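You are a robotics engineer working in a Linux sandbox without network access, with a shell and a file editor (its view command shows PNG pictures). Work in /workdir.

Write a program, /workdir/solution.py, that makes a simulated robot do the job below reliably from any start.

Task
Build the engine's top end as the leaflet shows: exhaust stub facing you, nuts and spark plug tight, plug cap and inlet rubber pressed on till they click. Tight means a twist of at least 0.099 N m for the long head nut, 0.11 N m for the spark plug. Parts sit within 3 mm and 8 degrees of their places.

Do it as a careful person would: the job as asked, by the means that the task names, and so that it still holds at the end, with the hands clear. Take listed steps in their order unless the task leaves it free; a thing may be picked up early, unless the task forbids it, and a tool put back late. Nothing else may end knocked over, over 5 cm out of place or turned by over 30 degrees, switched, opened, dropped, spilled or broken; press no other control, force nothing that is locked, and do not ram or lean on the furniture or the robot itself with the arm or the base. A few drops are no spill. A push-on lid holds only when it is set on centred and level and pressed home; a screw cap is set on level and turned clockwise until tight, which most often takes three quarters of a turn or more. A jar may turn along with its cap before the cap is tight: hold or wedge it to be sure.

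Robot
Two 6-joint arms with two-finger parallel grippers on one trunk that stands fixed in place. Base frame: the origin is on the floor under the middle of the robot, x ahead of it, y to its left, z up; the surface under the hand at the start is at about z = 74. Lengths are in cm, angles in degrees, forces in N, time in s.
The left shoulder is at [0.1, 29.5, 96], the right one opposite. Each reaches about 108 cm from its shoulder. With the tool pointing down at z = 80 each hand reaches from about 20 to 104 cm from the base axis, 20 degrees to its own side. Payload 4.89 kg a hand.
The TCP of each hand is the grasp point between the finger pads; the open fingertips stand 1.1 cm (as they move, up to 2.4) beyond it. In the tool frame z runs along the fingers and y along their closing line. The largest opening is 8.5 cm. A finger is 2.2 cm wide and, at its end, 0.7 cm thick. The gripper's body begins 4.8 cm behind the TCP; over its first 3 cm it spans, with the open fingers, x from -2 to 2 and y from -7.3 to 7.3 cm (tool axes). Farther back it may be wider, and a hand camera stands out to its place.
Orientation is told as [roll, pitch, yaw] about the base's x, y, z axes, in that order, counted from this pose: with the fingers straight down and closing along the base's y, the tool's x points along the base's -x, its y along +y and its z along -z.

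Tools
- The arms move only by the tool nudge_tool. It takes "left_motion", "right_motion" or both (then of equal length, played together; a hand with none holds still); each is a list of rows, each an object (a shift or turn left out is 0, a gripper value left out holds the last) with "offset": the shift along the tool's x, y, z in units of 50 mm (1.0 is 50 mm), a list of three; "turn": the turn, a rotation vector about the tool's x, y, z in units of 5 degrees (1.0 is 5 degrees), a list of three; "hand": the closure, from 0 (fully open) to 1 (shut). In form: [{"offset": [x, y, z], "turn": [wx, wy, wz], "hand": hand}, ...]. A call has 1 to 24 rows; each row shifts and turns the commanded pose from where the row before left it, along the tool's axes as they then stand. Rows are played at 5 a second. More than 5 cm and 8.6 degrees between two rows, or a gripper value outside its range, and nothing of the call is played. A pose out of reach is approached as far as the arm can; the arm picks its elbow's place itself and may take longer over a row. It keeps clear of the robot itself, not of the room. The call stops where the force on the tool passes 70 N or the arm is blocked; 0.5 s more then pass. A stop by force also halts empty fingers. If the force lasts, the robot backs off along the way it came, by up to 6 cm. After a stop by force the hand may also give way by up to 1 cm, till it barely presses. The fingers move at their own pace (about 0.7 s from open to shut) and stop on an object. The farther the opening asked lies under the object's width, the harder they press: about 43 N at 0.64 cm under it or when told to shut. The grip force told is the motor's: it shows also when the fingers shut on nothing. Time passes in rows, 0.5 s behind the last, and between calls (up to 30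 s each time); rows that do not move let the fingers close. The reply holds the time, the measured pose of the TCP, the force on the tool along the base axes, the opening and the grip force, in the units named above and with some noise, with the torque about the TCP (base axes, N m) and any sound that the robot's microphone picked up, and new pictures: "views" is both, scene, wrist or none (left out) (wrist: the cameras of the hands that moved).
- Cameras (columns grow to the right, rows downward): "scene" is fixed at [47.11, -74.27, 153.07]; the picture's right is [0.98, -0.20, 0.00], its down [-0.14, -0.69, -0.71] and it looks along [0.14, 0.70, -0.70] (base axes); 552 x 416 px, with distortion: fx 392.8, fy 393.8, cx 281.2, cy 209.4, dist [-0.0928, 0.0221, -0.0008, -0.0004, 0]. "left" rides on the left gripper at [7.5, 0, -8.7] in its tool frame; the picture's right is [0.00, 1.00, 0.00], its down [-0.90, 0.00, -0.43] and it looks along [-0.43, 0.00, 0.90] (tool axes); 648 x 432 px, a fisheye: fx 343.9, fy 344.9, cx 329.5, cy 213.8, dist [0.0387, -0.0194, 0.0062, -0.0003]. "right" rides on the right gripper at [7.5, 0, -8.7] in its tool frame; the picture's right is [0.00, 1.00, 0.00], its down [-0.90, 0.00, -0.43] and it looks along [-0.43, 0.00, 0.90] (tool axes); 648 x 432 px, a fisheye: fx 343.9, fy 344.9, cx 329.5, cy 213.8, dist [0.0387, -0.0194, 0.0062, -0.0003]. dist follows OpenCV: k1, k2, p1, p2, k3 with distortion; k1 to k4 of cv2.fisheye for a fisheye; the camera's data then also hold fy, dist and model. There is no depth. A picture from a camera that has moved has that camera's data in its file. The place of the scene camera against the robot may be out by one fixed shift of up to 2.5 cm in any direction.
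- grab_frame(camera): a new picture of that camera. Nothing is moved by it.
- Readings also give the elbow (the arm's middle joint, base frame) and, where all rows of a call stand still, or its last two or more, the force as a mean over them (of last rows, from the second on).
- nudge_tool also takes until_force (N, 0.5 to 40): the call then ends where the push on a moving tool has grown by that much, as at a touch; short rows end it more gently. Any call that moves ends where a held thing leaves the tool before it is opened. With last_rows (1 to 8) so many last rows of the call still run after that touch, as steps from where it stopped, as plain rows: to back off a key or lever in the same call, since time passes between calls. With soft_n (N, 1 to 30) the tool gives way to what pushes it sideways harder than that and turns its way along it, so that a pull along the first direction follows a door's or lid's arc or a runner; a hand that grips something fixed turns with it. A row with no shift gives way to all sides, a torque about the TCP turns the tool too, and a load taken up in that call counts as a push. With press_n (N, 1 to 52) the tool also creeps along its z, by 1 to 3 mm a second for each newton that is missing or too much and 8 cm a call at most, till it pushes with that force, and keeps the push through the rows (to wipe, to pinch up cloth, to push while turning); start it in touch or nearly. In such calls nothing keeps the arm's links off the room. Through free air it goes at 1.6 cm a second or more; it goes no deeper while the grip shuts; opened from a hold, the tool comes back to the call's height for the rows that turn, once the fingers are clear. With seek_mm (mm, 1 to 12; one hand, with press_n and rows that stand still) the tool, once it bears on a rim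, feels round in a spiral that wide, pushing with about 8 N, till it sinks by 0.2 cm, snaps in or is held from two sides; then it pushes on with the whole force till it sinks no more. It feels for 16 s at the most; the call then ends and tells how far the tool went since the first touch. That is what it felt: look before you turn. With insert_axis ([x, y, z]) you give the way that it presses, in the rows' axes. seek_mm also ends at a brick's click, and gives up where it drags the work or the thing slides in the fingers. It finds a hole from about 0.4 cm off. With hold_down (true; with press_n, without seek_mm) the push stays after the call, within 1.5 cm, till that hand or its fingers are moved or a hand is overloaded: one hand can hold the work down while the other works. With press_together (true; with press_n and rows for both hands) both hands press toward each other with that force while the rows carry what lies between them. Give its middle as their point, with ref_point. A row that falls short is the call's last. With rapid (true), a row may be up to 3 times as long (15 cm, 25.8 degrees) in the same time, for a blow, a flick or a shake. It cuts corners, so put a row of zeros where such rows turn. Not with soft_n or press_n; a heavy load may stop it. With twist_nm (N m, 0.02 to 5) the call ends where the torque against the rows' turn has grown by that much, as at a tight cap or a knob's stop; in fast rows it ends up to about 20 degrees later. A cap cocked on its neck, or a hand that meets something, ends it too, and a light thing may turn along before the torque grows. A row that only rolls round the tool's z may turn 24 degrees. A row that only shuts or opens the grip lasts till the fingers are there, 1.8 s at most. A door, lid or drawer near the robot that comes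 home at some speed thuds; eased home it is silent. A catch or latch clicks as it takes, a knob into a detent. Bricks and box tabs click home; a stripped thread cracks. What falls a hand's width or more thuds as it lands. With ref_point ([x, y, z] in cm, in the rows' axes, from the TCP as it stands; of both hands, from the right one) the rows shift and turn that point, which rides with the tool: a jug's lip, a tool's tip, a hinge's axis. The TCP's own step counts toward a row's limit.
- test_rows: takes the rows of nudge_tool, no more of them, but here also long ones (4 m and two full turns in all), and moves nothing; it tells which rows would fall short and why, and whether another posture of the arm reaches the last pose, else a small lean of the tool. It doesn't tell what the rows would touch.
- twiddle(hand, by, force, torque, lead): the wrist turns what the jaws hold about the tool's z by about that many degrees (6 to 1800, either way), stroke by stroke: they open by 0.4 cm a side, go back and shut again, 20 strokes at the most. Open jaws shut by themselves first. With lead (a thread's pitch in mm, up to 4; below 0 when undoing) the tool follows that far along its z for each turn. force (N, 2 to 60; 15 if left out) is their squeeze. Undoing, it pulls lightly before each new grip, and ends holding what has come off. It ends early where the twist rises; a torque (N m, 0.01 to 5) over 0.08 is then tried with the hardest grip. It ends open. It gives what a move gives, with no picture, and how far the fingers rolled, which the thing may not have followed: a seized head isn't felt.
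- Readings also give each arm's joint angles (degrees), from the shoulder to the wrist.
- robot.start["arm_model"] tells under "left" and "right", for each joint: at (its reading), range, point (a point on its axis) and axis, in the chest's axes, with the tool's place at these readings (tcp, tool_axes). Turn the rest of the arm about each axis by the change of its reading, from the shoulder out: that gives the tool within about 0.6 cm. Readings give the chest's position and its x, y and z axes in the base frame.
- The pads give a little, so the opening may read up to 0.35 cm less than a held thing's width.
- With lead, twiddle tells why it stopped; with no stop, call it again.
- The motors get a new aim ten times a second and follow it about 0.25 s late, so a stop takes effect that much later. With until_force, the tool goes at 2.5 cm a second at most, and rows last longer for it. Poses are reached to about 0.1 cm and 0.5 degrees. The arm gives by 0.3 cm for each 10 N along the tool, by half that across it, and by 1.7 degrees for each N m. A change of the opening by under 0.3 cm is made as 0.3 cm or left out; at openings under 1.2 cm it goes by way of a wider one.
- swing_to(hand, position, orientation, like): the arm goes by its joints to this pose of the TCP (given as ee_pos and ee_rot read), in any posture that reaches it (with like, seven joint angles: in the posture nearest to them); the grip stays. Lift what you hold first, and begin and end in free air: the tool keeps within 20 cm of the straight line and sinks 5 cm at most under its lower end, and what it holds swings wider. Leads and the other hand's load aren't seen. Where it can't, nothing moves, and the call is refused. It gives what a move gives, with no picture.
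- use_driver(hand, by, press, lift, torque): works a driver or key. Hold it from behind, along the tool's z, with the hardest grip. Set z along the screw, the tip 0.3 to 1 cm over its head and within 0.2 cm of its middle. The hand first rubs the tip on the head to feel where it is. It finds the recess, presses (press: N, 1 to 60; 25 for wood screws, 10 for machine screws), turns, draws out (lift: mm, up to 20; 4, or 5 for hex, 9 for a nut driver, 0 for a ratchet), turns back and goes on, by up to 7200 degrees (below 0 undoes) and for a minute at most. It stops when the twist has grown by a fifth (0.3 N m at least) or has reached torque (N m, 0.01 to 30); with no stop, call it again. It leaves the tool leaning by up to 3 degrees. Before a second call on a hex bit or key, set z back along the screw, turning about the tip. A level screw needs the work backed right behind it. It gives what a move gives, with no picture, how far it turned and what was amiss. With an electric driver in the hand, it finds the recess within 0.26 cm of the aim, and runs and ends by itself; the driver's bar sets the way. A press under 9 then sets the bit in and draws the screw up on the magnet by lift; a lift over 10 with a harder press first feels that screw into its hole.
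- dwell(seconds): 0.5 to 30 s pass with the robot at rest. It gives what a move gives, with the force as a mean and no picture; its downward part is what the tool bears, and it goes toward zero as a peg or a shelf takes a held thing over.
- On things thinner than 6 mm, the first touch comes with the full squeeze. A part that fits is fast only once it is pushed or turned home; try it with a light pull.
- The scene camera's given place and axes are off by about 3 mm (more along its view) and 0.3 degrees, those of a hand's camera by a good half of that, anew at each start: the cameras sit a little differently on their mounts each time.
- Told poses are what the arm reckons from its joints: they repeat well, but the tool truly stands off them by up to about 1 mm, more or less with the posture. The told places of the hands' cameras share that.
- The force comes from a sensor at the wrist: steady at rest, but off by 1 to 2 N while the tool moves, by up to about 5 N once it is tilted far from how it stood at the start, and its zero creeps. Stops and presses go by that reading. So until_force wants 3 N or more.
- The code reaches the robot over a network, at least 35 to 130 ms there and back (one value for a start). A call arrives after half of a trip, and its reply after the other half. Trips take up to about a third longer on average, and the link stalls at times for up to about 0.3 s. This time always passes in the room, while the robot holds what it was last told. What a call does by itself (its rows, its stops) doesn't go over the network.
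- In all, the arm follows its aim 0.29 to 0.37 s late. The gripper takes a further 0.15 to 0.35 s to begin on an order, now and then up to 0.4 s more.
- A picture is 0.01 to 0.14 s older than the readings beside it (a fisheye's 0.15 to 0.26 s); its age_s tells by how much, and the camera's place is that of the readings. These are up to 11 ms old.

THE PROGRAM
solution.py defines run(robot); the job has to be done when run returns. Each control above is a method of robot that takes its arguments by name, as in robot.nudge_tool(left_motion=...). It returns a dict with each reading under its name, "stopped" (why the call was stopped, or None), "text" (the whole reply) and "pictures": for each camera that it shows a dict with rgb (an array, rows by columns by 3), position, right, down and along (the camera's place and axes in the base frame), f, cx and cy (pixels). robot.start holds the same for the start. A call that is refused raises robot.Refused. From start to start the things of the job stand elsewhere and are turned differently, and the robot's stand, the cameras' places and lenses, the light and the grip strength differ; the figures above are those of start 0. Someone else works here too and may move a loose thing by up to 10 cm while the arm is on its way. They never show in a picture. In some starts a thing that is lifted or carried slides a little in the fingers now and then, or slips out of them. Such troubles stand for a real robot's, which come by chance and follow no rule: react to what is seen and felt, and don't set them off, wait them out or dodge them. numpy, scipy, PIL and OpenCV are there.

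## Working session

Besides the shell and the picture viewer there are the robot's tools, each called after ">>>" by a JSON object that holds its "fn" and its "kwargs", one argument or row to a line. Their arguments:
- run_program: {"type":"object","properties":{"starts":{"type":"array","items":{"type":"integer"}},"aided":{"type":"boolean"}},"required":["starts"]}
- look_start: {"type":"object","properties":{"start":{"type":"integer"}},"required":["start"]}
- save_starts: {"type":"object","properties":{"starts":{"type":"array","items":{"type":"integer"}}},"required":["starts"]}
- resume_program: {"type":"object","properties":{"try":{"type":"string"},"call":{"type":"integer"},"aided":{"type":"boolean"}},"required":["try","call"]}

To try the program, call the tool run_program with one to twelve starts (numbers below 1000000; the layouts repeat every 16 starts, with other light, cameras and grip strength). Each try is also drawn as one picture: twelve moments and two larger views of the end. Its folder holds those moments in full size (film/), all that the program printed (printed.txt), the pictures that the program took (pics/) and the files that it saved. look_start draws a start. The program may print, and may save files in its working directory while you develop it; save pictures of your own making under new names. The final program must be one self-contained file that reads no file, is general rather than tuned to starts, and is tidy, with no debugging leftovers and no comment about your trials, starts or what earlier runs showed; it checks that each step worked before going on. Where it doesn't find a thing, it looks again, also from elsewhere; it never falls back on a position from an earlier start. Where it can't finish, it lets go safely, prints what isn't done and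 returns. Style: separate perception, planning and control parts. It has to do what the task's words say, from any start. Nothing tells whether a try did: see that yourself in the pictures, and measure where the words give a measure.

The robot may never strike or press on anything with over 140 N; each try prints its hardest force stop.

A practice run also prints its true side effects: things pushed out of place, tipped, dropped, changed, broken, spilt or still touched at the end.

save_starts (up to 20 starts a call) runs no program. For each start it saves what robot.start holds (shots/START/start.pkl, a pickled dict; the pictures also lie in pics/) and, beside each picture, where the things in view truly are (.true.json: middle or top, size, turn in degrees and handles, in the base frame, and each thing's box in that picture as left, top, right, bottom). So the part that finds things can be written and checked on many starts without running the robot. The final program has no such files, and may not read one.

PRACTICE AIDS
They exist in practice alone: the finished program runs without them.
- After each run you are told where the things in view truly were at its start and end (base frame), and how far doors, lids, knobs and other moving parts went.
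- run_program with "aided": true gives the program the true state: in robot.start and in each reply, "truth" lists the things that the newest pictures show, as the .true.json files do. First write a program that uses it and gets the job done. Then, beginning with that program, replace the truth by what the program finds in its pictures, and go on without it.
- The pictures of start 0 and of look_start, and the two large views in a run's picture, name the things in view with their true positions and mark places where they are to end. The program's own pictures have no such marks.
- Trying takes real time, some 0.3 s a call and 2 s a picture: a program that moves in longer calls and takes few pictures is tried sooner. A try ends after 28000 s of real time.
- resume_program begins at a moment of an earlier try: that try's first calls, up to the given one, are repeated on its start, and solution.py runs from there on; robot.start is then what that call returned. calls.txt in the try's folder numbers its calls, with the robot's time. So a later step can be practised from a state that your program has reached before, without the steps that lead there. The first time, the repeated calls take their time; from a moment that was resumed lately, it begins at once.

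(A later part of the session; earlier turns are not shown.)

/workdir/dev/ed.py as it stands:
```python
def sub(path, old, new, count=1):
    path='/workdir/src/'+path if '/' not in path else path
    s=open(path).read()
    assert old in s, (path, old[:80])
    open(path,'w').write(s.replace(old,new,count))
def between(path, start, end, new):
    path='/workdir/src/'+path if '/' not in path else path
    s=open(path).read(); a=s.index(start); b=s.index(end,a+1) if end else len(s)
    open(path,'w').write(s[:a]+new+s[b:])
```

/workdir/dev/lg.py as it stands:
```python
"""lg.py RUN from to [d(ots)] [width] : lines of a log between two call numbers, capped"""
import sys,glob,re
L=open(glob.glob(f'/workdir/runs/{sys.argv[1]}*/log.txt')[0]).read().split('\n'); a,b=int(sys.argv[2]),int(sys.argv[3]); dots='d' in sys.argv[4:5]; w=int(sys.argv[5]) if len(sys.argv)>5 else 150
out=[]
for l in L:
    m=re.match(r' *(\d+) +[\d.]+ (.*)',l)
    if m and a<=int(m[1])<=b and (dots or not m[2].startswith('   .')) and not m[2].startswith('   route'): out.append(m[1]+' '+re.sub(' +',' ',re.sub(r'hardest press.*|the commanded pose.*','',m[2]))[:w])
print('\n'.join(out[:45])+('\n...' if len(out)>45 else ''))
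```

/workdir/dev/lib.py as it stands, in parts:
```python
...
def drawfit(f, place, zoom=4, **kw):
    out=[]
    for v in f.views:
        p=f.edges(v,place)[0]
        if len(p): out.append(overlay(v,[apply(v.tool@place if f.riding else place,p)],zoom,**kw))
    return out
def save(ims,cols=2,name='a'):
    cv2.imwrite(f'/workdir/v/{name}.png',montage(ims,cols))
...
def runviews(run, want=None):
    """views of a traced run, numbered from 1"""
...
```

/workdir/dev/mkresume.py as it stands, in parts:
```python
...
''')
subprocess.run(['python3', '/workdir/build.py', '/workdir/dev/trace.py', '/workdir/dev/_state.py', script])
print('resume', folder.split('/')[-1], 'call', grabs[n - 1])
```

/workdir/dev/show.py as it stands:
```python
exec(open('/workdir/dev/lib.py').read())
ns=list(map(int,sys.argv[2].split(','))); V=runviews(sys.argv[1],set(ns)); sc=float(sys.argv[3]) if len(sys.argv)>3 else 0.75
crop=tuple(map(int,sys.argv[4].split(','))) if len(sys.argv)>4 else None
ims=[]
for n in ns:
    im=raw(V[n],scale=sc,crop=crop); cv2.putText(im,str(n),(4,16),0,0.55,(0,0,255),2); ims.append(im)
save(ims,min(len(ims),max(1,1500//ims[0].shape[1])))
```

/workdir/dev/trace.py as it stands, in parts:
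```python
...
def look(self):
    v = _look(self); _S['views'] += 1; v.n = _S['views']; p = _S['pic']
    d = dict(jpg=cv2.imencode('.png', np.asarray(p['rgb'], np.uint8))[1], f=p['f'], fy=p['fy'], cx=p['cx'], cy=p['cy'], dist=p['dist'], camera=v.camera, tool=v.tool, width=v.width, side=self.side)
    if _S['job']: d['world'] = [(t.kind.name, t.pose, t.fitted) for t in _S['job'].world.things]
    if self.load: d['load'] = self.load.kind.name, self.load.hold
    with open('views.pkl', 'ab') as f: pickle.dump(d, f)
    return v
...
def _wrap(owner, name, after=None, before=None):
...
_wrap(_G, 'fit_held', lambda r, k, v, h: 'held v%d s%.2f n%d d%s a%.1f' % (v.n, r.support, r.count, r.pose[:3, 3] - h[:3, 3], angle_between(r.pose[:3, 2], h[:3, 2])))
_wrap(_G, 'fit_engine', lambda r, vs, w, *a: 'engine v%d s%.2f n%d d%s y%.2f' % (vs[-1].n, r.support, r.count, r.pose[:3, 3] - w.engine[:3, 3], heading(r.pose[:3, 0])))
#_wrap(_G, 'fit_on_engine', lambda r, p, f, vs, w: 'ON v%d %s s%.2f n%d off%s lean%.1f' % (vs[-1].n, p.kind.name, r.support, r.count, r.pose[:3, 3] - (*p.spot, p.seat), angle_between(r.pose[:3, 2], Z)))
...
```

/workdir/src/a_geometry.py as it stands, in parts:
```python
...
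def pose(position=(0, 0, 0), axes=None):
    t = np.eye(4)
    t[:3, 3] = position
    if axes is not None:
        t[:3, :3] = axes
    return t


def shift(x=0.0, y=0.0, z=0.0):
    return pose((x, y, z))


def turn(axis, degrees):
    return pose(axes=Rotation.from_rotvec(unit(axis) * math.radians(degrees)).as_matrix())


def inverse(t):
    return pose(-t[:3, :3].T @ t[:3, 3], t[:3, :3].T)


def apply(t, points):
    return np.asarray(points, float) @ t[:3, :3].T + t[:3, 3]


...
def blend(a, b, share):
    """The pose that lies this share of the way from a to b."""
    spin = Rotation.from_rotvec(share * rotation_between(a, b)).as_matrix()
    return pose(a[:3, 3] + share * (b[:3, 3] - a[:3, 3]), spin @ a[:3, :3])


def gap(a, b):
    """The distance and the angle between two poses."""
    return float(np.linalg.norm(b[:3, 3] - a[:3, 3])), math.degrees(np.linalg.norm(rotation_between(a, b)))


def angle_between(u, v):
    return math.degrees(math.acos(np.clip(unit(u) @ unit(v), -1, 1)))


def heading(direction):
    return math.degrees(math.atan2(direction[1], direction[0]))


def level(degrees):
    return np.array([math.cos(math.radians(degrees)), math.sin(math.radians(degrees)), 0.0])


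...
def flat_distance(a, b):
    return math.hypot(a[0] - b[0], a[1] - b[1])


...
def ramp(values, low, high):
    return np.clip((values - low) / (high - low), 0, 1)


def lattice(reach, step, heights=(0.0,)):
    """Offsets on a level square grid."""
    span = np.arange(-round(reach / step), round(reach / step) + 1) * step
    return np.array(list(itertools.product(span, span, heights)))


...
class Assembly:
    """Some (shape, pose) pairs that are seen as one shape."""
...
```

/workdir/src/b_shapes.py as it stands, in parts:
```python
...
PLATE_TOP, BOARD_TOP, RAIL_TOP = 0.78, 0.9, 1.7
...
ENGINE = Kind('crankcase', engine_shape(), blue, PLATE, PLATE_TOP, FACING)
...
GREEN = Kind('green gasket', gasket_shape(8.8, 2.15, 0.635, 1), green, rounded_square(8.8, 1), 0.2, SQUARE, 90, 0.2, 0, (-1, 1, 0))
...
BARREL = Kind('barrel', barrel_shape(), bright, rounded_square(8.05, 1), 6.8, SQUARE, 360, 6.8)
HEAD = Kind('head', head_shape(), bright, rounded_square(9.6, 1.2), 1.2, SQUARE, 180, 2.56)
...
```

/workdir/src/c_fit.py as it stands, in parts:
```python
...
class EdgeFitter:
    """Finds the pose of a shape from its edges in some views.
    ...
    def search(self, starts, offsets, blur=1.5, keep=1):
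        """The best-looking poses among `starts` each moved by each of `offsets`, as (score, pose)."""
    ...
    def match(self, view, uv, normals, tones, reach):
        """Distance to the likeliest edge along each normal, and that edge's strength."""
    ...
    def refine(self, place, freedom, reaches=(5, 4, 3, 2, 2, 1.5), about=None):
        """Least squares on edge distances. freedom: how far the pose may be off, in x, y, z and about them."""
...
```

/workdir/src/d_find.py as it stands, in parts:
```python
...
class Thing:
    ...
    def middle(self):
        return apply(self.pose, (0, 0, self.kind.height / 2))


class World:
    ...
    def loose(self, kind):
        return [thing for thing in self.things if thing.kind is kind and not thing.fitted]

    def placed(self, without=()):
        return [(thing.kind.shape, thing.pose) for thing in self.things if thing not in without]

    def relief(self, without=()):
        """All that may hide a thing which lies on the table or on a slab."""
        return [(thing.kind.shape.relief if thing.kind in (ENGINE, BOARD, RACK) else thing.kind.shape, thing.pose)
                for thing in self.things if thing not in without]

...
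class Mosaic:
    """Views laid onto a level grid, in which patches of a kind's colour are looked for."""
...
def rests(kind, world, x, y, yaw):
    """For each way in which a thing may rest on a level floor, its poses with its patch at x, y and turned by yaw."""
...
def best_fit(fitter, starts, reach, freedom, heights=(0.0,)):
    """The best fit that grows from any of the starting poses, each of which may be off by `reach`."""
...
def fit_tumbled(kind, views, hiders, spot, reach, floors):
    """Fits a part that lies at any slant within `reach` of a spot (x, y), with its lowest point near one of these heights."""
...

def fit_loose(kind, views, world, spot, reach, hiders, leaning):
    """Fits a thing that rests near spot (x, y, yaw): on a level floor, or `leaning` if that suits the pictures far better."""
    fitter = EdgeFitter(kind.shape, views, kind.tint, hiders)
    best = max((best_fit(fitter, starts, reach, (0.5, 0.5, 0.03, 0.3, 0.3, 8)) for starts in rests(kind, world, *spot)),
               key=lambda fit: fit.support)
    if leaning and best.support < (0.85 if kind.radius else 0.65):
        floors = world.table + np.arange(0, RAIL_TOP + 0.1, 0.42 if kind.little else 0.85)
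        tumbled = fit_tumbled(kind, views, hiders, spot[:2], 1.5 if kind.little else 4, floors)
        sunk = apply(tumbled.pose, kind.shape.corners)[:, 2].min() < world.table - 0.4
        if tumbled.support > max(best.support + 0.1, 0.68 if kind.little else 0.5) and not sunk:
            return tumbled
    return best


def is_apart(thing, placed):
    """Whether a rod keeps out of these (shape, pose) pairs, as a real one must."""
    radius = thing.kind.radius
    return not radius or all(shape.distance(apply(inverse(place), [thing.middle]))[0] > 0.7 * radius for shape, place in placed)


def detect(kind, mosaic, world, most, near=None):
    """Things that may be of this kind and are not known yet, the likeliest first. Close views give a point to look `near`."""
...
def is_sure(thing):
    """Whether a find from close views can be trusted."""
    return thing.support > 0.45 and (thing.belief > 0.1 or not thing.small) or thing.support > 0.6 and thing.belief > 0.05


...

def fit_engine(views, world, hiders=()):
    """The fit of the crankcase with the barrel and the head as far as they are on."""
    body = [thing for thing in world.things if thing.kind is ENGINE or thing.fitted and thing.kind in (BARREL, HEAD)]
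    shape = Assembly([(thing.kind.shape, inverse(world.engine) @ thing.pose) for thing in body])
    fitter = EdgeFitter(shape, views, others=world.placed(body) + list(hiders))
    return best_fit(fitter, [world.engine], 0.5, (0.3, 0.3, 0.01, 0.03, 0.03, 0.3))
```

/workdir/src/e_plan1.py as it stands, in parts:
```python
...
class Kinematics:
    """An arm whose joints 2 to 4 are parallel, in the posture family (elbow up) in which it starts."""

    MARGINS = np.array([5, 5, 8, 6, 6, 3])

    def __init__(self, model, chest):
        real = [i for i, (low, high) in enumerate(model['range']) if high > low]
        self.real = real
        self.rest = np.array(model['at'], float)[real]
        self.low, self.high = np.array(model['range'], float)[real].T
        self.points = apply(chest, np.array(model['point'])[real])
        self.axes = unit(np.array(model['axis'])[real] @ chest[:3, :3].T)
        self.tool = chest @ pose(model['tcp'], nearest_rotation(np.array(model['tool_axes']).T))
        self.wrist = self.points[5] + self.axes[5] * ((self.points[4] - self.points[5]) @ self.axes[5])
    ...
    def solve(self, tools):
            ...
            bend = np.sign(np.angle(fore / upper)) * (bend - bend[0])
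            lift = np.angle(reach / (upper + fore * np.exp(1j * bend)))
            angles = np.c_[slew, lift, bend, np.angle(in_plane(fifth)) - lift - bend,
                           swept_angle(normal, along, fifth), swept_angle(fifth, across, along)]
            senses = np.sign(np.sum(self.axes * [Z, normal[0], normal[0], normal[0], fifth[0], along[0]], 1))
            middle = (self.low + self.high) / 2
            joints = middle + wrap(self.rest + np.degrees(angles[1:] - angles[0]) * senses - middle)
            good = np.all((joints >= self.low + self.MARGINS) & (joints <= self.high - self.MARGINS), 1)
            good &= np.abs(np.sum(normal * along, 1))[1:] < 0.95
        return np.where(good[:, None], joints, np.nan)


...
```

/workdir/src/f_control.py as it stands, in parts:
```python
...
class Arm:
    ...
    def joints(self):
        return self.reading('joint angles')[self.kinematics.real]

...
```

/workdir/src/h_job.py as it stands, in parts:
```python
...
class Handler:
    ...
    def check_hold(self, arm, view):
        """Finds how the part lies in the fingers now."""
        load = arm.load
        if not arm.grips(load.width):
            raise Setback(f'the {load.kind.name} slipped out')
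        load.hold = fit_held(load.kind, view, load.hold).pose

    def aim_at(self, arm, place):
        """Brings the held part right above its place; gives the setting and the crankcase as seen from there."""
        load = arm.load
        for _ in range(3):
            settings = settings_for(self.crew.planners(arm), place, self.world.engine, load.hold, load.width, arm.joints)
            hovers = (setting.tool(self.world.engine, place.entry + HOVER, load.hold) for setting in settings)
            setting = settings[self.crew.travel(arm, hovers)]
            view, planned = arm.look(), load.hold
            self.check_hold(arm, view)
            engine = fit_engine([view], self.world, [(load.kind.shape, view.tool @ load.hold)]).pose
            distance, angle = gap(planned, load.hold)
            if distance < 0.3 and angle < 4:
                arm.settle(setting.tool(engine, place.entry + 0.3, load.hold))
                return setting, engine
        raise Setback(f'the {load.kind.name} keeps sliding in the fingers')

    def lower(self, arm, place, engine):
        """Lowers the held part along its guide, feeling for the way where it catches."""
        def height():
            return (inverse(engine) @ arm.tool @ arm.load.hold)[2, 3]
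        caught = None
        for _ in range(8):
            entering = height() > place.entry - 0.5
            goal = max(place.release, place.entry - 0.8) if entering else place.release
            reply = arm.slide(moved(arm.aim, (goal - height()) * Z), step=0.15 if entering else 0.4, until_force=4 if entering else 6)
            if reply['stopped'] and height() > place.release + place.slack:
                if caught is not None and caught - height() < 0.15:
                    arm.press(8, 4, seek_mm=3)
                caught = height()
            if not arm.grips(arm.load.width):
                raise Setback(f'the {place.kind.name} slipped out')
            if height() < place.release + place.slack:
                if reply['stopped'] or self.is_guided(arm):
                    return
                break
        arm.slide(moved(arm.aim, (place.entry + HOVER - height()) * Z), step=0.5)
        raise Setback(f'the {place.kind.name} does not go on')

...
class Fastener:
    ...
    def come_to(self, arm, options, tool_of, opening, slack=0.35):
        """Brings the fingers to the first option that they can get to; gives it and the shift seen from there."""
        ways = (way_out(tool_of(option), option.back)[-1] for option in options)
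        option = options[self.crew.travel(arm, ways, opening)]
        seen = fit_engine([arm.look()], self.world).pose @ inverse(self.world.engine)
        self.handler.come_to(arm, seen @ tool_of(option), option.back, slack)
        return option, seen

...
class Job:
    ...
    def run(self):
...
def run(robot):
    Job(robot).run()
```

View /workdir/v/a.png

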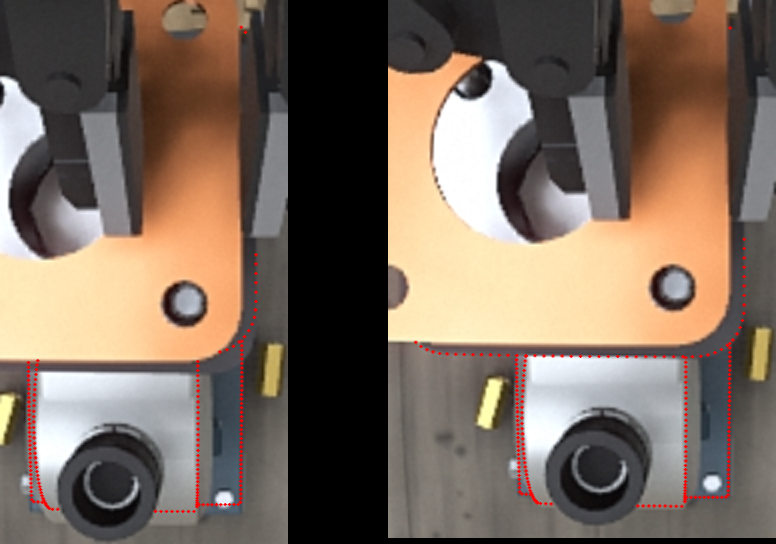

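```bash
cd /workdir && cat > /tmp/a.py <<'E'
import re,glob,numpy as np
np.set_printoptions(precision=2,suppress=True)
allr=[];bad=[]
for f in sorted(glob.glob('/workdir/runs/02[19]*/log.txt')):
    side='?';kind='';R=[]
    for l in open(f):
        m=re.match(r' *\d+ +[\d.]+ +\. ([lr]) ',l)
        if m: side=m[1]
        m=re.search(r'==== (\w+)',l)
        if m: kind=m[1]
        m=re.search(r'engine v(\d+) s([\d.]+) n(\d+) d\[(.*)\] y(\S+)',l)
        if m: R.append((side,kind,float(m[2]),int(m[3]),np.array(m[4].split(),float)[:2],float(m[5])))
    G=[r for r in R if r[3]>300]
    if len(G)<8: continue
    mean=np.median([r[4] for r in G],0); ms={s:np.median([r[4] for r in G if r[0]==s] or [mean],0) for s in 'lr'}
    print(f.split('/')[-2],len(G),'mean',mean,'l-r',ms['l']-ms['r'],'sd',np.std([r[4]-ms[r[0]] for r in G],0),'yaw sd %.2f'%np.std([r[5] for r in G]))
    allr+=[(r[1],r[3],np.linalg.norm(r[4]-mean)) for r in R]
for k in sorted({r[0] for r in allr}):
    for lo,hi in((0,300),(300,2000)):
        d=np.array([r[2] for r in allr if r[0]==k and lo<=r[1]<hi])
        if len(d): print(k,lo,len(d),np.percentile(d,[50,90,100]))
E
python3 /tmp/a.py
```

```text
021_start32 31 mean [-0.01 -0.13] l-r [-0.08 -0.04] sd [0.02 0.07] yaw sd 0.10
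021_start34 30 mean [0.06 0.04] l-r [ 0.04 -0.04] sd [0.04 0.06] yaw sd 0.12
021_start35 35 mean [-0.01  0.11] l-r [-0.02 -0.09] sd [0.06 0.05] yaw sd 0.16
021_start36 9 mean [-0.01  0.04] l-r [0. 0.] sd [0.04 0.02] yaw sd 0.11
021_start38 32 mean [-0.01 -0.09] l-r [0.01 0.02] sd [0.04 0.06] yaw sd 0.10
021_start39 30 mean [0.03 0.11] l-r [ 0.06 -0.06] sd [0.04 0.05] yaw sd 0.11
021_start40 31 mean [-0.05  0.13] l-r [-0.01 -0.01] sd [0.04 0.03] yaw sd 0.13
021_start41 29 mean [0.01 0.04] l-r [-0.04 -0.01] sd [0.03 0.04] yaw sd 0.07
021_start42 32 mean [-0.01 -0.04] l-r [0.02 0.11] sd [0.02 0.04] yaw sd 0.08
021_start44 33 mean [-0.03  0.04] l-r [-0.01  0.01] sd [0.03 0.03] yaw sd 0.10
021_start45 10 mean [ 0.09 -0.04] l-r [0. 0.] sd [0.03 0.02] yaw sd 0.08
021_start47 29 mean [-0.07  0.02] l-r [-0.12 -0.05] sd [0.03 0.06] yaw sd 0.10
029_start43 17 mean [0.02 0.07] l-r [-0.08 -0.08] sd [0.04 0.06] yaw sd 0.15
029_start46 12 mean [0.08 0.06] l-r [-0.02 -0.01] sd [0.04 0.06] yaw sd 0.11
029_start48 15 mean [ 0.02 -0.12] l-r [0.   0.16] sd [0.04 0.04] yaw sd 0.09
029_start49 13 mean [0.03 0.06] l-r [-0.1   0.06] sd [0.03 0.06] yaw sd 0.11
029_start50 15 mean [-0.01  0.06] l-r [-0.06 -0.01] sd [0.04 0.03] yaw sd 0.14
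029_start52 16 mean [-0.01  0.11] l-r [ 0.01 -0.02] sd [0.03 0.08] yaw sd 0.07
barrel 0 17 [0.14 0.31 0.44]
barrel 300 9 [0.08 0.11 0.16]
copper 0 3 [0.45 0.52 0.53]
copper 300 22 [0.06 0.11 0.13]
dowel 0 4 [0.09 0.1  0.11]
dowel 300 88 [0.05 0.1  0.13]
green 0 3 [0.4  0.61 0.66]
green 300 22 [0.06 0.1  0.13]
head 0 78 [0.08 0.23 0.5 ]
head 300 107 [0.06 0.12 0.21]
inlet 300 44 [0.06 0.11 0.18]
plug 0 16 [0.37 0.72 0.78]
plug 300 7 [0.08 0.19 0.27]
spark 0 25 [0.09 0.55 0.71]
spark 300 22 [0.05 0.1  0.12]
washer 0 3 [0.04 0.21 0.25]
washer 300 98 [0.06 0.1  0.17]
```

```bash
cd /workdir && cat > /tmp/a.py <<'E'
import re,glob,numpy as np
np.set_printoptions(precision=2,suppress=True)
R={}
for f in sorted(glob.glob('/workdir/runs/02[19]*/log.txt')):
    for l in open(f):
        m=re.search(r'==== (\w+ ?\w*)',l)
        if m: kind=m[1]
        m=re.search(r'lowered \[(.*)\]',l)
        if m: p=np.array(m[1].split(),float); R.setdefault(kind,[]).append((round(np.hypot(*p[:2]),2),p[2],f[-10:-8]))
for k,v in R.items(): print(k,len(v),np.median([a[0] for a in v]),[(float(a),float(b),c) for a,b,c in sorted(v)[-4:]])
E
python3 /tmp/a.py; python3 dev/show.py 029_start49 284,286 0.7
```

```text
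inlet rubber 20 0.04 [(0.06, 12.41, '44'), (0.07, 12.37, '54'), (0.09, 12.33, '48'), (0.37, 12.05, '45')]
dowel  37 0.04 [(0.08, 14.71, '52'), (0.1, 13.55, '45'), (0.11, 13.85, '32'), (0.11, 14.72, '49')]
green gasket 17 0.04 [(0.09, 19.1, '47'), (0.12, 19.19, '32'), (0.33, 18.35, '48'), (0.4, 18.47, '43')]
barrel  16 0.16499999999999998 [(0.25, 14.09, '44'), (0.26, 14.01, '48'), (0.34, 14.0, '40'), (0.52, 14.0, '38')]
copper gasket 15 0.04 [(0.08, 21.18, '44'), (0.24, 20.66, '46'), (0.38, 20.72, '48'), (1.05, 21.42, '43')]
head  16 0.055 [(0.07, 20.91, '38'), (0.07, 20.95, '39'), (0.26, 20.72, '46'), (0.4, 20.35, '48')]
washer  58 0.04 [(0.16, 22.55, '35'), (0.16, 22.59, '35'), (0.17, 22.54, '34'), (0.41, 22.03, '44')]
head nut 55 0.07 [(0.32, 23.18, '39'), (0.33, 23.17, '32'), (0.34, 23.14, '47'), (0.89, 23.3, '52')]
spark plug 14 0.045 [(0.07, 22.91, '48'), (0.07, 23.14, '41'), (0.11, 22.87, '49'), (0.38, 23.01, '32')]
plug cap 10 0.53 [(0.64, 25.31, '34'), (0.66, 25.05, '52'), (0.7, 24.93, '43'), (0.73, 25.24, '32')]
```

View /workdir/v/a.png

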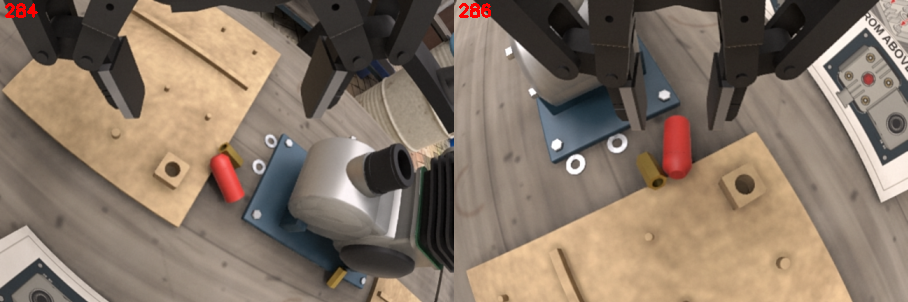

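```bash
cd /workdir && cat > /tmp/e.py <<'E'
exec(open('/workdir/dev/ed.py').read())
# wrist fold
sub('e_plan1.py',"    MARGINS = np.array([5, 5, 8, 6, 6, 3])\n","    MARGINS = np.array([5, 5, 8, 6, 6, 3])\n    FOLDED = 140  # from this angle of the fifth joint on, the hand may meet the forearm\n")
sub('e_plan1.py',"good &= np.abs(np.sum(normal * along, 1))[1:] < 0.95","good &= (np.abs(np.sum(normal * along, 1))[1:] < 0.95) & (joints[:, 4] < self.FOLDED)")
# engine sighting
between('d_find.py','def fit_engine(',None,'''def sight_engine(view, world, hiders=()):
    """How the crankcase seems moved in a new view, as far as that shows enough of it. The world follows by a part of that."""
    body = [thing for thing in world.things if thing.kind is ENGINE or thing.fitted]
    large = [thing for thing in body if thing.kind in (ENGINE, BARREL, HEAD)]
    shape = Assembly([(thing.kind.shape, inverse(world.engine) @ thing.pose) for thing in large])
    fitter = EdgeFitter(shape, [view], others=world.placed(large) + list(hiders))
    fit = best_fit(fitter, [world.engine], 0.4, (0.3, 0.3, 0.01, 0.03, 0.03, 0.3))
    trust = ramp(fit.count - 600 * gap(fit.pose, world.engine)[0], 100, 300)
    seen, learnt = (blend(world.engine, fit.pose, share * trust) @ inverse(world.engine) for share in (1, 0.35))
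    for thing in body:
        thing.pose = learnt @ thing.pose
    return seen
''')
sub('h_job.py','''            view, planned = arm.look(), load.hold
            self.check_hold(arm, view)
            engine = fit_engine([view], self.world, [(load.kind.shape, view.tool @ load.hold)]).pose
''','''            view, planned, engine = arm.look(), load.hold, self.world.engine
            self.check_hold(arm, view)
            engine = sight_engine(view, self.world, [(load.kind.shape, view.tool @ load.hold)]) @ engine
''')
sub('h_job.py',"seen = fit_engine([arm.look()], self.world).pose @ inverse(self.world.engine)","seen = sight_engine(arm.look(), self.world)")
sub('h_job.py','''        def height():
            return (inverse(engine) @ arm.tool @ arm.load.hold)[2, 3]
''','''        def foot():
            return (inverse(engine) @ arm.tool @ arm.load.hold)[:3, 3]

        def height():
            return foot()[2]
''')
sub('h_job.py','''            if height() < place.release + place.slack:
                if reply''','''            if flat_distance(foot(), place.spot) > 0.8:
                break
            if height() < place.release + place.slack:
                if reply''')
sub('/workdir/dev/trace.py',"_wrap(_G, 'fit_engine', lambda r, vs, w, *a: 'engine v%d s%.2f n%d d%s y%.2f' % (vs[-1].n, r.support, r.count, r.pose[:3, 3] - w.engine[:3, 3], heading(r.pose[:3, 0])))",
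"_wrap(_G, 'sight_engine', lambda r, v, w, *a: 'engine v%d d%s at %s' % (v.n, (r @ w.engine)[:2, 3] - w.engine[:2, 3], w.engine[:2, 3]))")
E
python3 /tmp/e.py; grep -n "def flat_distance" -A3 src/a_geometry.py; grep -n "def blend" -A6 src/a_geometry.py; grep -n "def ramp" -A3 src/a_geometry.py
cat > dev/t_tilt.py <<'E'
import time
exec(open('/workdir/dev/lib.py').read())
def close(run,ns,kind,true,draw=1):
    V=runviews(run,set(ns)); vs=[V[n] for n in ns]; w=vs[0].world
    t=min(w.loose(kind),key=lambda t:flat_distance(t.middle,true)); w.things.remove(t); t0=time.time()
    m=Mosaic(vs,t.middle[:2]-17,t.middle[:2]+17,74); F=detect(kind,m,w,3,t.middle)
    print(run[-2:],ns,kind.name,true,'%.0fs'%(time.time()-t0),'; '.join('d%s t%.0f c%.2f s%.2f %s'%((f.middle-true).round(1),angle_between(f.pose[:3,2],Z),f.contrast,f.support,'SURE'*int(is_sure(f))) for f in F[:2]))
    return drawfit(EdgeFitter(kind.shape,vs,kind.tint,w.relief()),F[0].pose,1.5 if not kind.little else 5)[:draw] if F else []
CASES=[('029_start37',(104,105),BARREL,(86.1,18.8,78.6)),('029_start54',(94,95),BARREL,(83.8,38.6,77.8))]
if __name__=='__main__':
    ims=[]
    for a in CASES: ims+=close(*a)
    save(ims,5)
E
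for a in "029_start46 262 389 green" "029_start48 355 452 head"; do set -- $a; python3 dev/lg.py $1 $2 $3 n 130 | grep "detect $4\|TRUE\|SETB\|again\|pick\|shove" | head -24; done
```

```text
89:def flat_distance(a, b):
90-    return math.hypot(a[0] - b[0], a[1] - b[1])
91-
92-
62:def blend(a, b, share):
63-    """The pose that lies this share of the way from a to b."""
64-    spin = Rotation.from_rotvec(share * rotation_between(a, b)).as_matrix()
65-    return pose(a[:3, 3] + share * (b[:3, 3] - a[:3, 3]), spin @ a[:3, :3])
66-
67-
68-def gap(a, b):
97:def ramp(values, low, high):
98-    return np.clip((values - low) / (high - low), 0, 1)
99-
100-
268 SETBACK the left arm did not get through (dropped on purpose)
273 TRUE [45.2, 20.0, 75.8] t18
276 detect green gasket v[58, 59]: [50.61 23.2 75.8 ] c0.20 s0.14 z1.00
283 detect green gasket v[60, 61]: [47.93 24.52 74.1 ] c0.16 s0.25 z1.00
283 SETBACK the green gasket is not where it seemed to be
308 detect green gasket v[68, 69]: 
308 SETBACK no green gasket was found
334 detect green gasket v[76, 77]: 
334 SETBACK no green gasket was found
360 detect green gasket v[84, 85]: [45.16 20.22 75.8 ] c0.50 s0.37 z1.00
367 detect green gasket v[86, 87]: [45.16 20.08 75.79] c0.53 s0.89 z0.95
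367 -- pick [45.16 20.08 75.79] z0.95
370 again v88 s0.88/0.89 d[0. 0.01 0. ]
378 SETBACK the right arm did not get through (stopped in row 6 (right hand): the held thing left the tool; 
359 SETBACK the left arm did not get through (dropped on purpose)
364 TRUE [67.1, 25.6, 75.9] t6
367 detect head v[66, 67]: [67.06 25.72 75.02] c0.51 s0.62 z-1.00
373 detect head v[68, 69]: [67.06 25.7 75.31] c0.48 s0.40 z1.00
379 detect head v[70, 71]: [67.05 25.72 75.33] c0.41 s0.42 z1.00
379 SETBACK the head is not where it seemed to be
404 detect head v[78, 79]: [67.15 25.74 75.33] c0.54 s0.59 z1.00; [103.89 19.59 75.28] c0.19 s0.29 z1.00
404 detect head nut v[78, 79]: [83.33 -3.93 74.63] c0.63 s0.70 z-0.00; [56.86 -8.42 74.61] c0.56 s0.78 z-0.00; [78.78 -5.63 74.64] c0.
411 detect head v[80, 81]: [67.09 25.61 75.31] c0.50 s0.47 z1.00
411 -- pick [67.09 25.61 75.31] z1.00
414 again v82 s0.49/0.47 d[-0.35 0.1 0. ]
418 SETBACK the fingers met something on their way down
421 TRUE [67.0, 25.5, 75.9] t6
424 detect head v[83, 84]: [66.96 25.75 75.29] c0.46 s0.40 z1.00
430 detect head v[85, 86]: [67. 25.59 75.39] c0.43 s0.45 z1.00
430 -- pick [67. 25.59 75.39] z1.00
433 again v87 s0.56/0.45 d[-0.1 0.02 0. ]
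```

```bash
cd /workdir && cat > /tmp/e.py <<'E'
exec(open('/workdir/dev/ed.py').read())
between('d_find.py','def fit_loose(','def is_apart(','''def fit_propped(fitter, kind, place, table):
    """Fits a large part near a level pose, as if one of its sides rested on a slab."""
    starts = [turn(level(bearing), slant) @ pose(axes=place[:3, :3]) @ turn(Z, yaw) @ shift(z=-kind.patch_height)
              for slant in (6, 13) for bearing in range(0, 360, 45) for yaw in range(0, int(kind.period), 90)]
    starts = [shift(*place[:2, 3], table - apply(start, kind.shape.corners)[:, 2].min()) @ start for start in starts]
    rough = fitter.search(starts, lattice(0.9, 0.3, (0, 0.45, 0.9)), 2.0, keep=8)
    return max((fitter.refine(start, (0.5, 0.5, 0.5, 8, 8, 8)) for _, start in rough), key=lambda fit: fit.support)


def fit_loose(kind, views, world, spot, reach, hiders, leaning):
    """Fits a thing that rests near spot (x, y, yaw): on a level floor, or `leaning` if that suits the pictures far better."""
    fitter = EdgeFitter(kind.shape, views, kind.tint, hiders)
    best = max((best_fit(fitter, starts, reach, (0.5, 0.5, 0.03, 0.3, 0.3, 8)) for starts in rests(kind, world, *spot)),
               key=lambda fit: fit.support)
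    if not leaning or best.support > (0.85 if kind.radius else 0.65):
        return best
    fits = [] if kind.little else [fit_propped(fitter, kind, best.pose, world.table)]
    if not fits or fits[0].support < 0.6:
        floors = world.table + np.arange(0, RAIL_TOP + 0.1, 0.42 if kind.little else 0.85)
        fits.append(fit_tumbled(kind, views, hiders, spot[:2], 1.5 if kind.little else 4, floors))
    return max([best] + [fit for fit in fits if fit.support > max(best.support + 0.1, 0.68 if kind.little else 0.5)
                         and apply(fit.pose, kind.shape.corners)[:, 2].min() > world.table - 0.4], key=lambda fit: fit.support)


''')
sub('/workdir/dev/t_tilt.py',"CASES=[","CASES=[('029_start48',(66,67),HEAD,(67.1,25.6,75.9)),('029_start48',(68,69),HEAD,(67.1,25.6,75.9)),('029_start48',(83,84),HEAD,(67.1,25.6,75.9)),('029_start46',(58,59),GREEN,(45.2,20,75.8)),('029_start46',(58,59,60,61),GREEN,(45.2,20,75.8)),('029_start37',(104,105,106,107),BARREL,(86.1,18.8,78.6)),('029_start54',(94,95,96,97),BARREL,(83.8,38.6,77.8)),")
E
python3 /tmp/e.py; OMP_NUM_THREADS=1 python3 dev/t_tilt.py
```

```text
48 (66, 67) head (67.1, 25.6, 75.9) 2s d[-0.1  0.  -0. ] t6 c0.51 s0.86 SURE
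48 (68, 69) head (67.1, 25.6, 75.9) 2s d[-0.1  0.1 -0. ] t6 c0.48 s0.85 SURE
48 (83, 84) head (67.1, 25.6, 75.9) 2s d[-0.1  0.  -0. ] t6 c0.46 s0.87 SURE
46 (58, 59) green gasket (45.2, 20, 75.8) 0s d[5.4 3.2 0. ] t0 c0.20 s0.14 
46 (58, 59, 60, 61) green gasket (45.2, 20, 75.8) 2s d[ 3.8  6.  -1.2] t5 c0.18 s0.67 SURE
37 (104, 105, 106, 107) barrel (86.1, 18.8, 78.6) 30s d[-0.9 -1.  -0.2] t11 c0.41 s0.92 SURE; d[-18.3  18.8  -1.2] t0 c0.06 s0.19 
54 (94, 95, 96, 97) barrel (83.8, 38.6, 77.8) 3s d[-1.3 -0.1  0. ] t6 c0.47 s0.93 SURE
37 (104, 105) barrel (86.1, 18.8, 78.6) 2s d[-1.  -1.  -0.2] t11 c0.36 s0.97 SURE
54 (94, 95) barrel (83.8, 38.6, 77.8) 2s d[-1.2 -0.1 -0. ] t6 c0.46 s0.95 SURE
```

View /workdir/v/a.png

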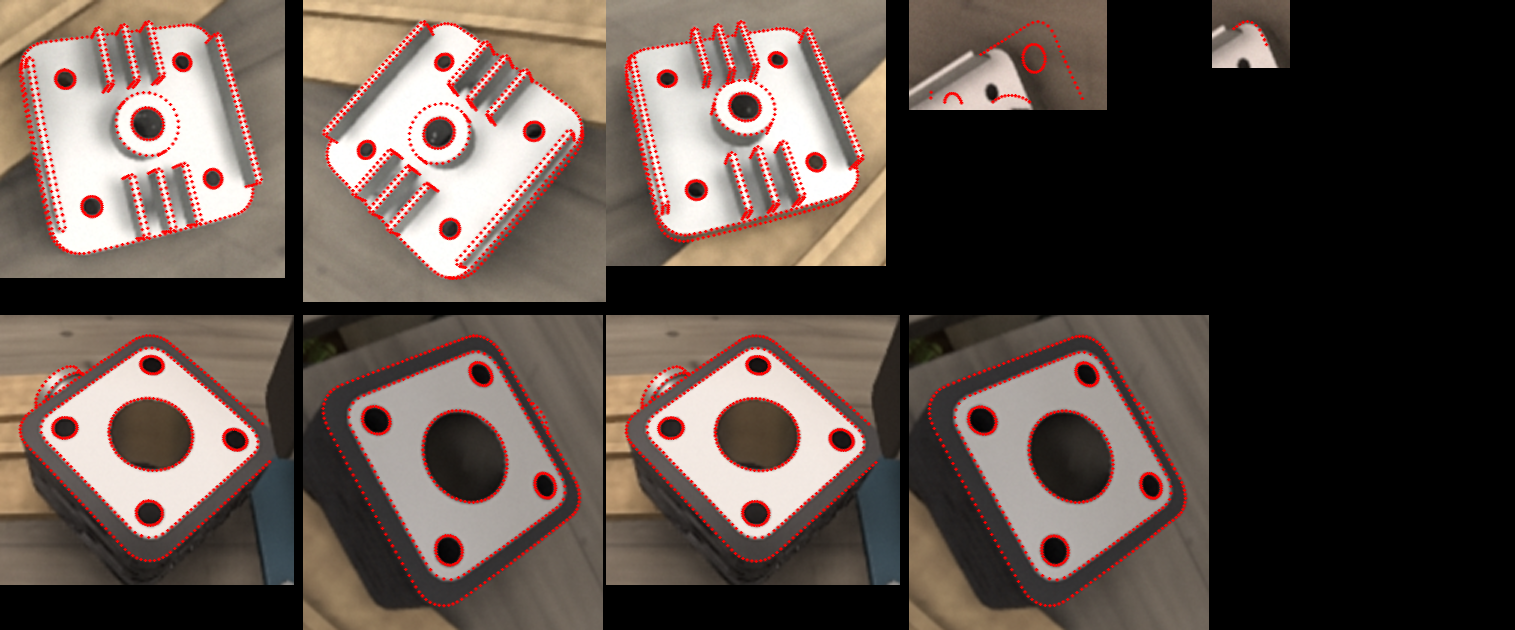

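```bash
cd /workdir && sed -n 195,266p src/a_geometry.py
```

```text
    `guards` are prisms that hide nothing but are to be kept clear of.
    """

    def __init__(self, pieces, spacing=0.25, guards=()):
        self.solids, self.guards = [p for p in pieces if isinstance(p, Prism)], list(guards)
        rows = []
        for a, b, first, second, tone, mark in (s for p in pieces for s in p.segments()):
            count = max(1, round(np.linalg.norm(b - a) / spacing))
            for k in range(count):
                rows.append(np.r_[a + (b - a) * (k + 0.5) / count, unit(b - a), first, second, tone, mark])
        rows = np.array(rows).reshape(-1, 14)
        self.points, self.tangents, self.first, self.second = (rows[:, i:i + 3] for i in (0, 3, 6, 9))
        self.tones, self.marks = rows[:, 12], rows[:, 13] > 0
        self.creases = np.sum(self.first * self.second, 1) < 0.68
        self.corners = np.vstack([np.r_[s.low, s.high] for s in self.solids] or [self.points])
        self.box = self.corners.min(0), self.corners.max(0)

    def relief(self):
        """The same shape without the low slab that other things may lie on."""
        return Shape([solid for solid in self.solids if solid.high[:, 2].max() > 1.0], 5.0)

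    def hides(self, points, eye, grown=-0.02):
        hidden = np.zeros(len(points), bool)
        middle, size = (self.box[0] + self.box[1]) / 2, np.linalg.norm(self.box[1] - self.box[0]) / 2
        near = np.linalg.norm(np.cross(unit(points - eye), middle - eye), axis=1) < size + 0.2
        if near.any():
            hidden[near] = np.any([solid.hides(points[near], eye, grown) for solid in self.solids] or [hidden[near]], 0)
        return hidden

    def distance(self, points, beyond=np.inf):
        """A lower bound of each point's distance from the shape, which is only rough past `beyond`."""
        distance = np.linalg.norm(np.maximum(np.maximum(self.box[0] - points, points - self.box[1]), 0), axis=-1)
        near = distance < beyond
        if near.any():
            distance[near] = np.min([s.distance(points[near]) for s in self.solids + self.guards], 0)
        return distance

    def edges_seen_from(self, eye, creases=True):
        """Points, tangents, outward directions and tones of the edges that show from `eye`."""
        toward = eye - self.points
        first, second = np.sum(self.first * toward, 1) > 0, np.sum(self.second * toward, 1) > 0
        outline = (first != second) & ~self.marks
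        shown = outline | (self.marks & first) | (creases & self.creases & first & second & ~self.marks)
        shown[shown] = ~self.hides(self.points[shown], eye)
        outward = np.where(self.marks[:, None], self.second, self.first + self.second)
        return self.points[shown], self.tangents[shown], unit(outward[shown]), (self.tones * (outline | self.marks))[shown]


def hidden_by(placed, points, eye):
    """Which of the points these (shape, pose) pairs hide from `eye`."""
    hidden = np.zeros(len(points), bool)
    for shape, place in placed:
        back = inverse(place)
        hidden[~hidden] = shape.hides(apply(back, points[~hidden]), apply(back, eye))
    return hidden


class Assembly:
    """Some (shape, pose) pairs that are seen as one shape."""

    def __init__(self, placed):
        self.placed = placed

    def edges_seen_from(self, eye, creases=True):
        edges = []
        for shape, place in self.placed:
            points, tangents, outward, tones = shape.edges_seen_from(apply(inverse(place), eye), creases)
            points = apply(place, points)
            shown = ~hidden_by([other for other in self.placed if other[0] is not shape], points, eye)
            edges.append((points[shown], tangents[shown] @ place[:3, :3].T, outward[shown] @ place[:3, :3].T, tones[shown]))
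        return [np.concatenate(column) for column in zip(*edges)]
```

```bash
cd /workdir && cat > /tmp/a.py <<'E'
import re,glob,numpy as np
for f in sorted(glob.glob('/workdir/runs/02[3-9]*/log.txt')):
    L=open(f).read().split('\n'); kind=''
    for i,l in enumerate(L):
        m=re.search(r'==== (\w+)',l)
        if m: kind=m[1]
        if '-- pick' in l and 'shallow' in l and kind=='washer':
            out=[]; lean=re.search(r'lean (\d+)',L[i-1])[1]
            for k in L[i+1:i+14]:
                m=re.search(r"\. [lr] \d+ (\{.*\})? *\[ *\S+ +\S+ +(\S+) *\] w (\S+) g (\S+) F \[ *\S+ +\S+ +(\S+) *\]",k)
                if m and (out or '3}' in k): out.append('z%s w%s g%s F%s'%m.groups()[1:])
                if 'SETBACK' in k or 'held v' in k: out.append(k[12:45]); break
            print(f.split('/')[-2][-2:],l.split()[0],lean,' | '.join(out)[:170])
E
python3 /tmp/a.py
```

```text
46 527 33 z77.45 w3.08 g0.0 F0.7 | z77.52 w1.56 g2.5 F2.2 | z77.96 w1.56 g33.8 F-0.3 | held v122 s0.63 n70 d[-0.25 -0.02
46 587 33 z77.45 w3.0 g0.0 F0.9 | z77.51 w1.56 g3.1 F2.8 | z77.98 w1.56 g34.3 F-0.1 | held v133 s0.68 n70 d[ 0.    0.01
46 657 33 z76.56 w3.0 g0.3 F-0.2 | z76.58 w1.41 g0.1 F0.6 | z76.58 w3.0 g0.2 F-0.7 | SETBACK the fingers missed the wa
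46 701 25 z76.58 w3.04 g0.1 F0.8 | z76.78 w1.08 g0.8 F5.1 | z76.8 w3.04 g0.0 F0. | SETBACK the fingers missed the wa
46 719 25 z76.56 w3.0 g0.0 F1.1 | z76.66 w1.48 g1.2 F2.7 | z77.09 w0.0 g26.6 F0. | SETBACK the washer slipped out
46 741 25 z76.57 w3.08 g0.0 F0.9 | z76.65 w1.56 g2.3 F0.4 | z77.16 w1.56 g32.1 F0.1 | held v163 s0.61 n69 d[ 0.01 -0.01
48 490 25 z76.55 w3.08 g0.1 F-0.3 | z76.65 w1.56 g2.2 F1.4 | z77.16 w1.52 g39.9 F-1.2 | held v99 s0.76 n66 d[-0.03  0.01 
48 549 25 z76.59 w2.96 g0.0 F-0.8 | z76.76 w1.24 g0.6 F2.1 | z77.17 w0.0 g35.6 F-2.1 | SETBACK the washer slipped out
48 571 25 z76.59 w3.04 g0.2 F0.2 | z76.66 w1.48 g0.1 F-0.7 | z76.66 w3.08 g0.1 F-0.8 | SETBACK the fingers missed the wa
48 722 25 z76.59 w3.0 g0.1 F-1. | z76.69 w1.44 g0.9 F0.3 | z76.58 w3.04 g0.1 F-1.4 | SETBACK the fingers missed the wa
49 379 25 z77.51 w2.99 g0.2 F0.3 | z77.58 w1.56 g4.0 F1.7 | z78.02 w1.56 g35.8 F-0.5 | held v74 s0.77 n69 d[-0.02 -0.03 
49 751 33 z76.68 w3.04 g0.0 F0.3 | z76.69 w3.04 g0.0 F0.2 | z76.75 w1.45 g0.1 F1.7 | z77.25 w1.45 g0.1 F-0.2 | z77.26 w0.0 g31.3 F-0.1 | z82.54 w0.0 g31.4 F-0.2 | SETBACK the washe
```

```bash
cd /workdir; grep -n -i "shallow\|lean" dev/x*.py | cut -c1-200 | head -20
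```

```text
dev/x11.py:6:    def attempt(tag, lean, roll, lift, squeeze, press, play=0.7):
dev/x11.py:10:        opts = [pinch(part @ turn(Z, yaw) @ shift(0, side * 3.03, 0.1) @ turn(X, roll * side), lean, 0.1, 1.94) for yaw in range(0, 360, 90) for side in (-1, 1)]
dev/x11.py:25:    attempt('lean', 25, 0, 0.04, 1.8, 0)
dev/x11.py:26:    attempt('lean+press', 25, 0, 0, 1.8, 5)
dev/x8.py:10:    grips = [Grip(thing.pose, top @ turn(Z, yaw) @ DOWN @ turn(Y, lean) @ shift(x=0.8 * np.sign(lean), z=-fingertip(0.9)), 0.9, abs(lean) / 60)
dev/x8.py:11:             for yaw in range(0, 360, 15) for lean in both_ways((22, 28, 34, 40))]
dev/x8.py:14:    print('lean', angle_between(grip.tool[:3, 2], -Z), 'stud', apply(seen @ thing.pose, (0, 0, 0)))
```

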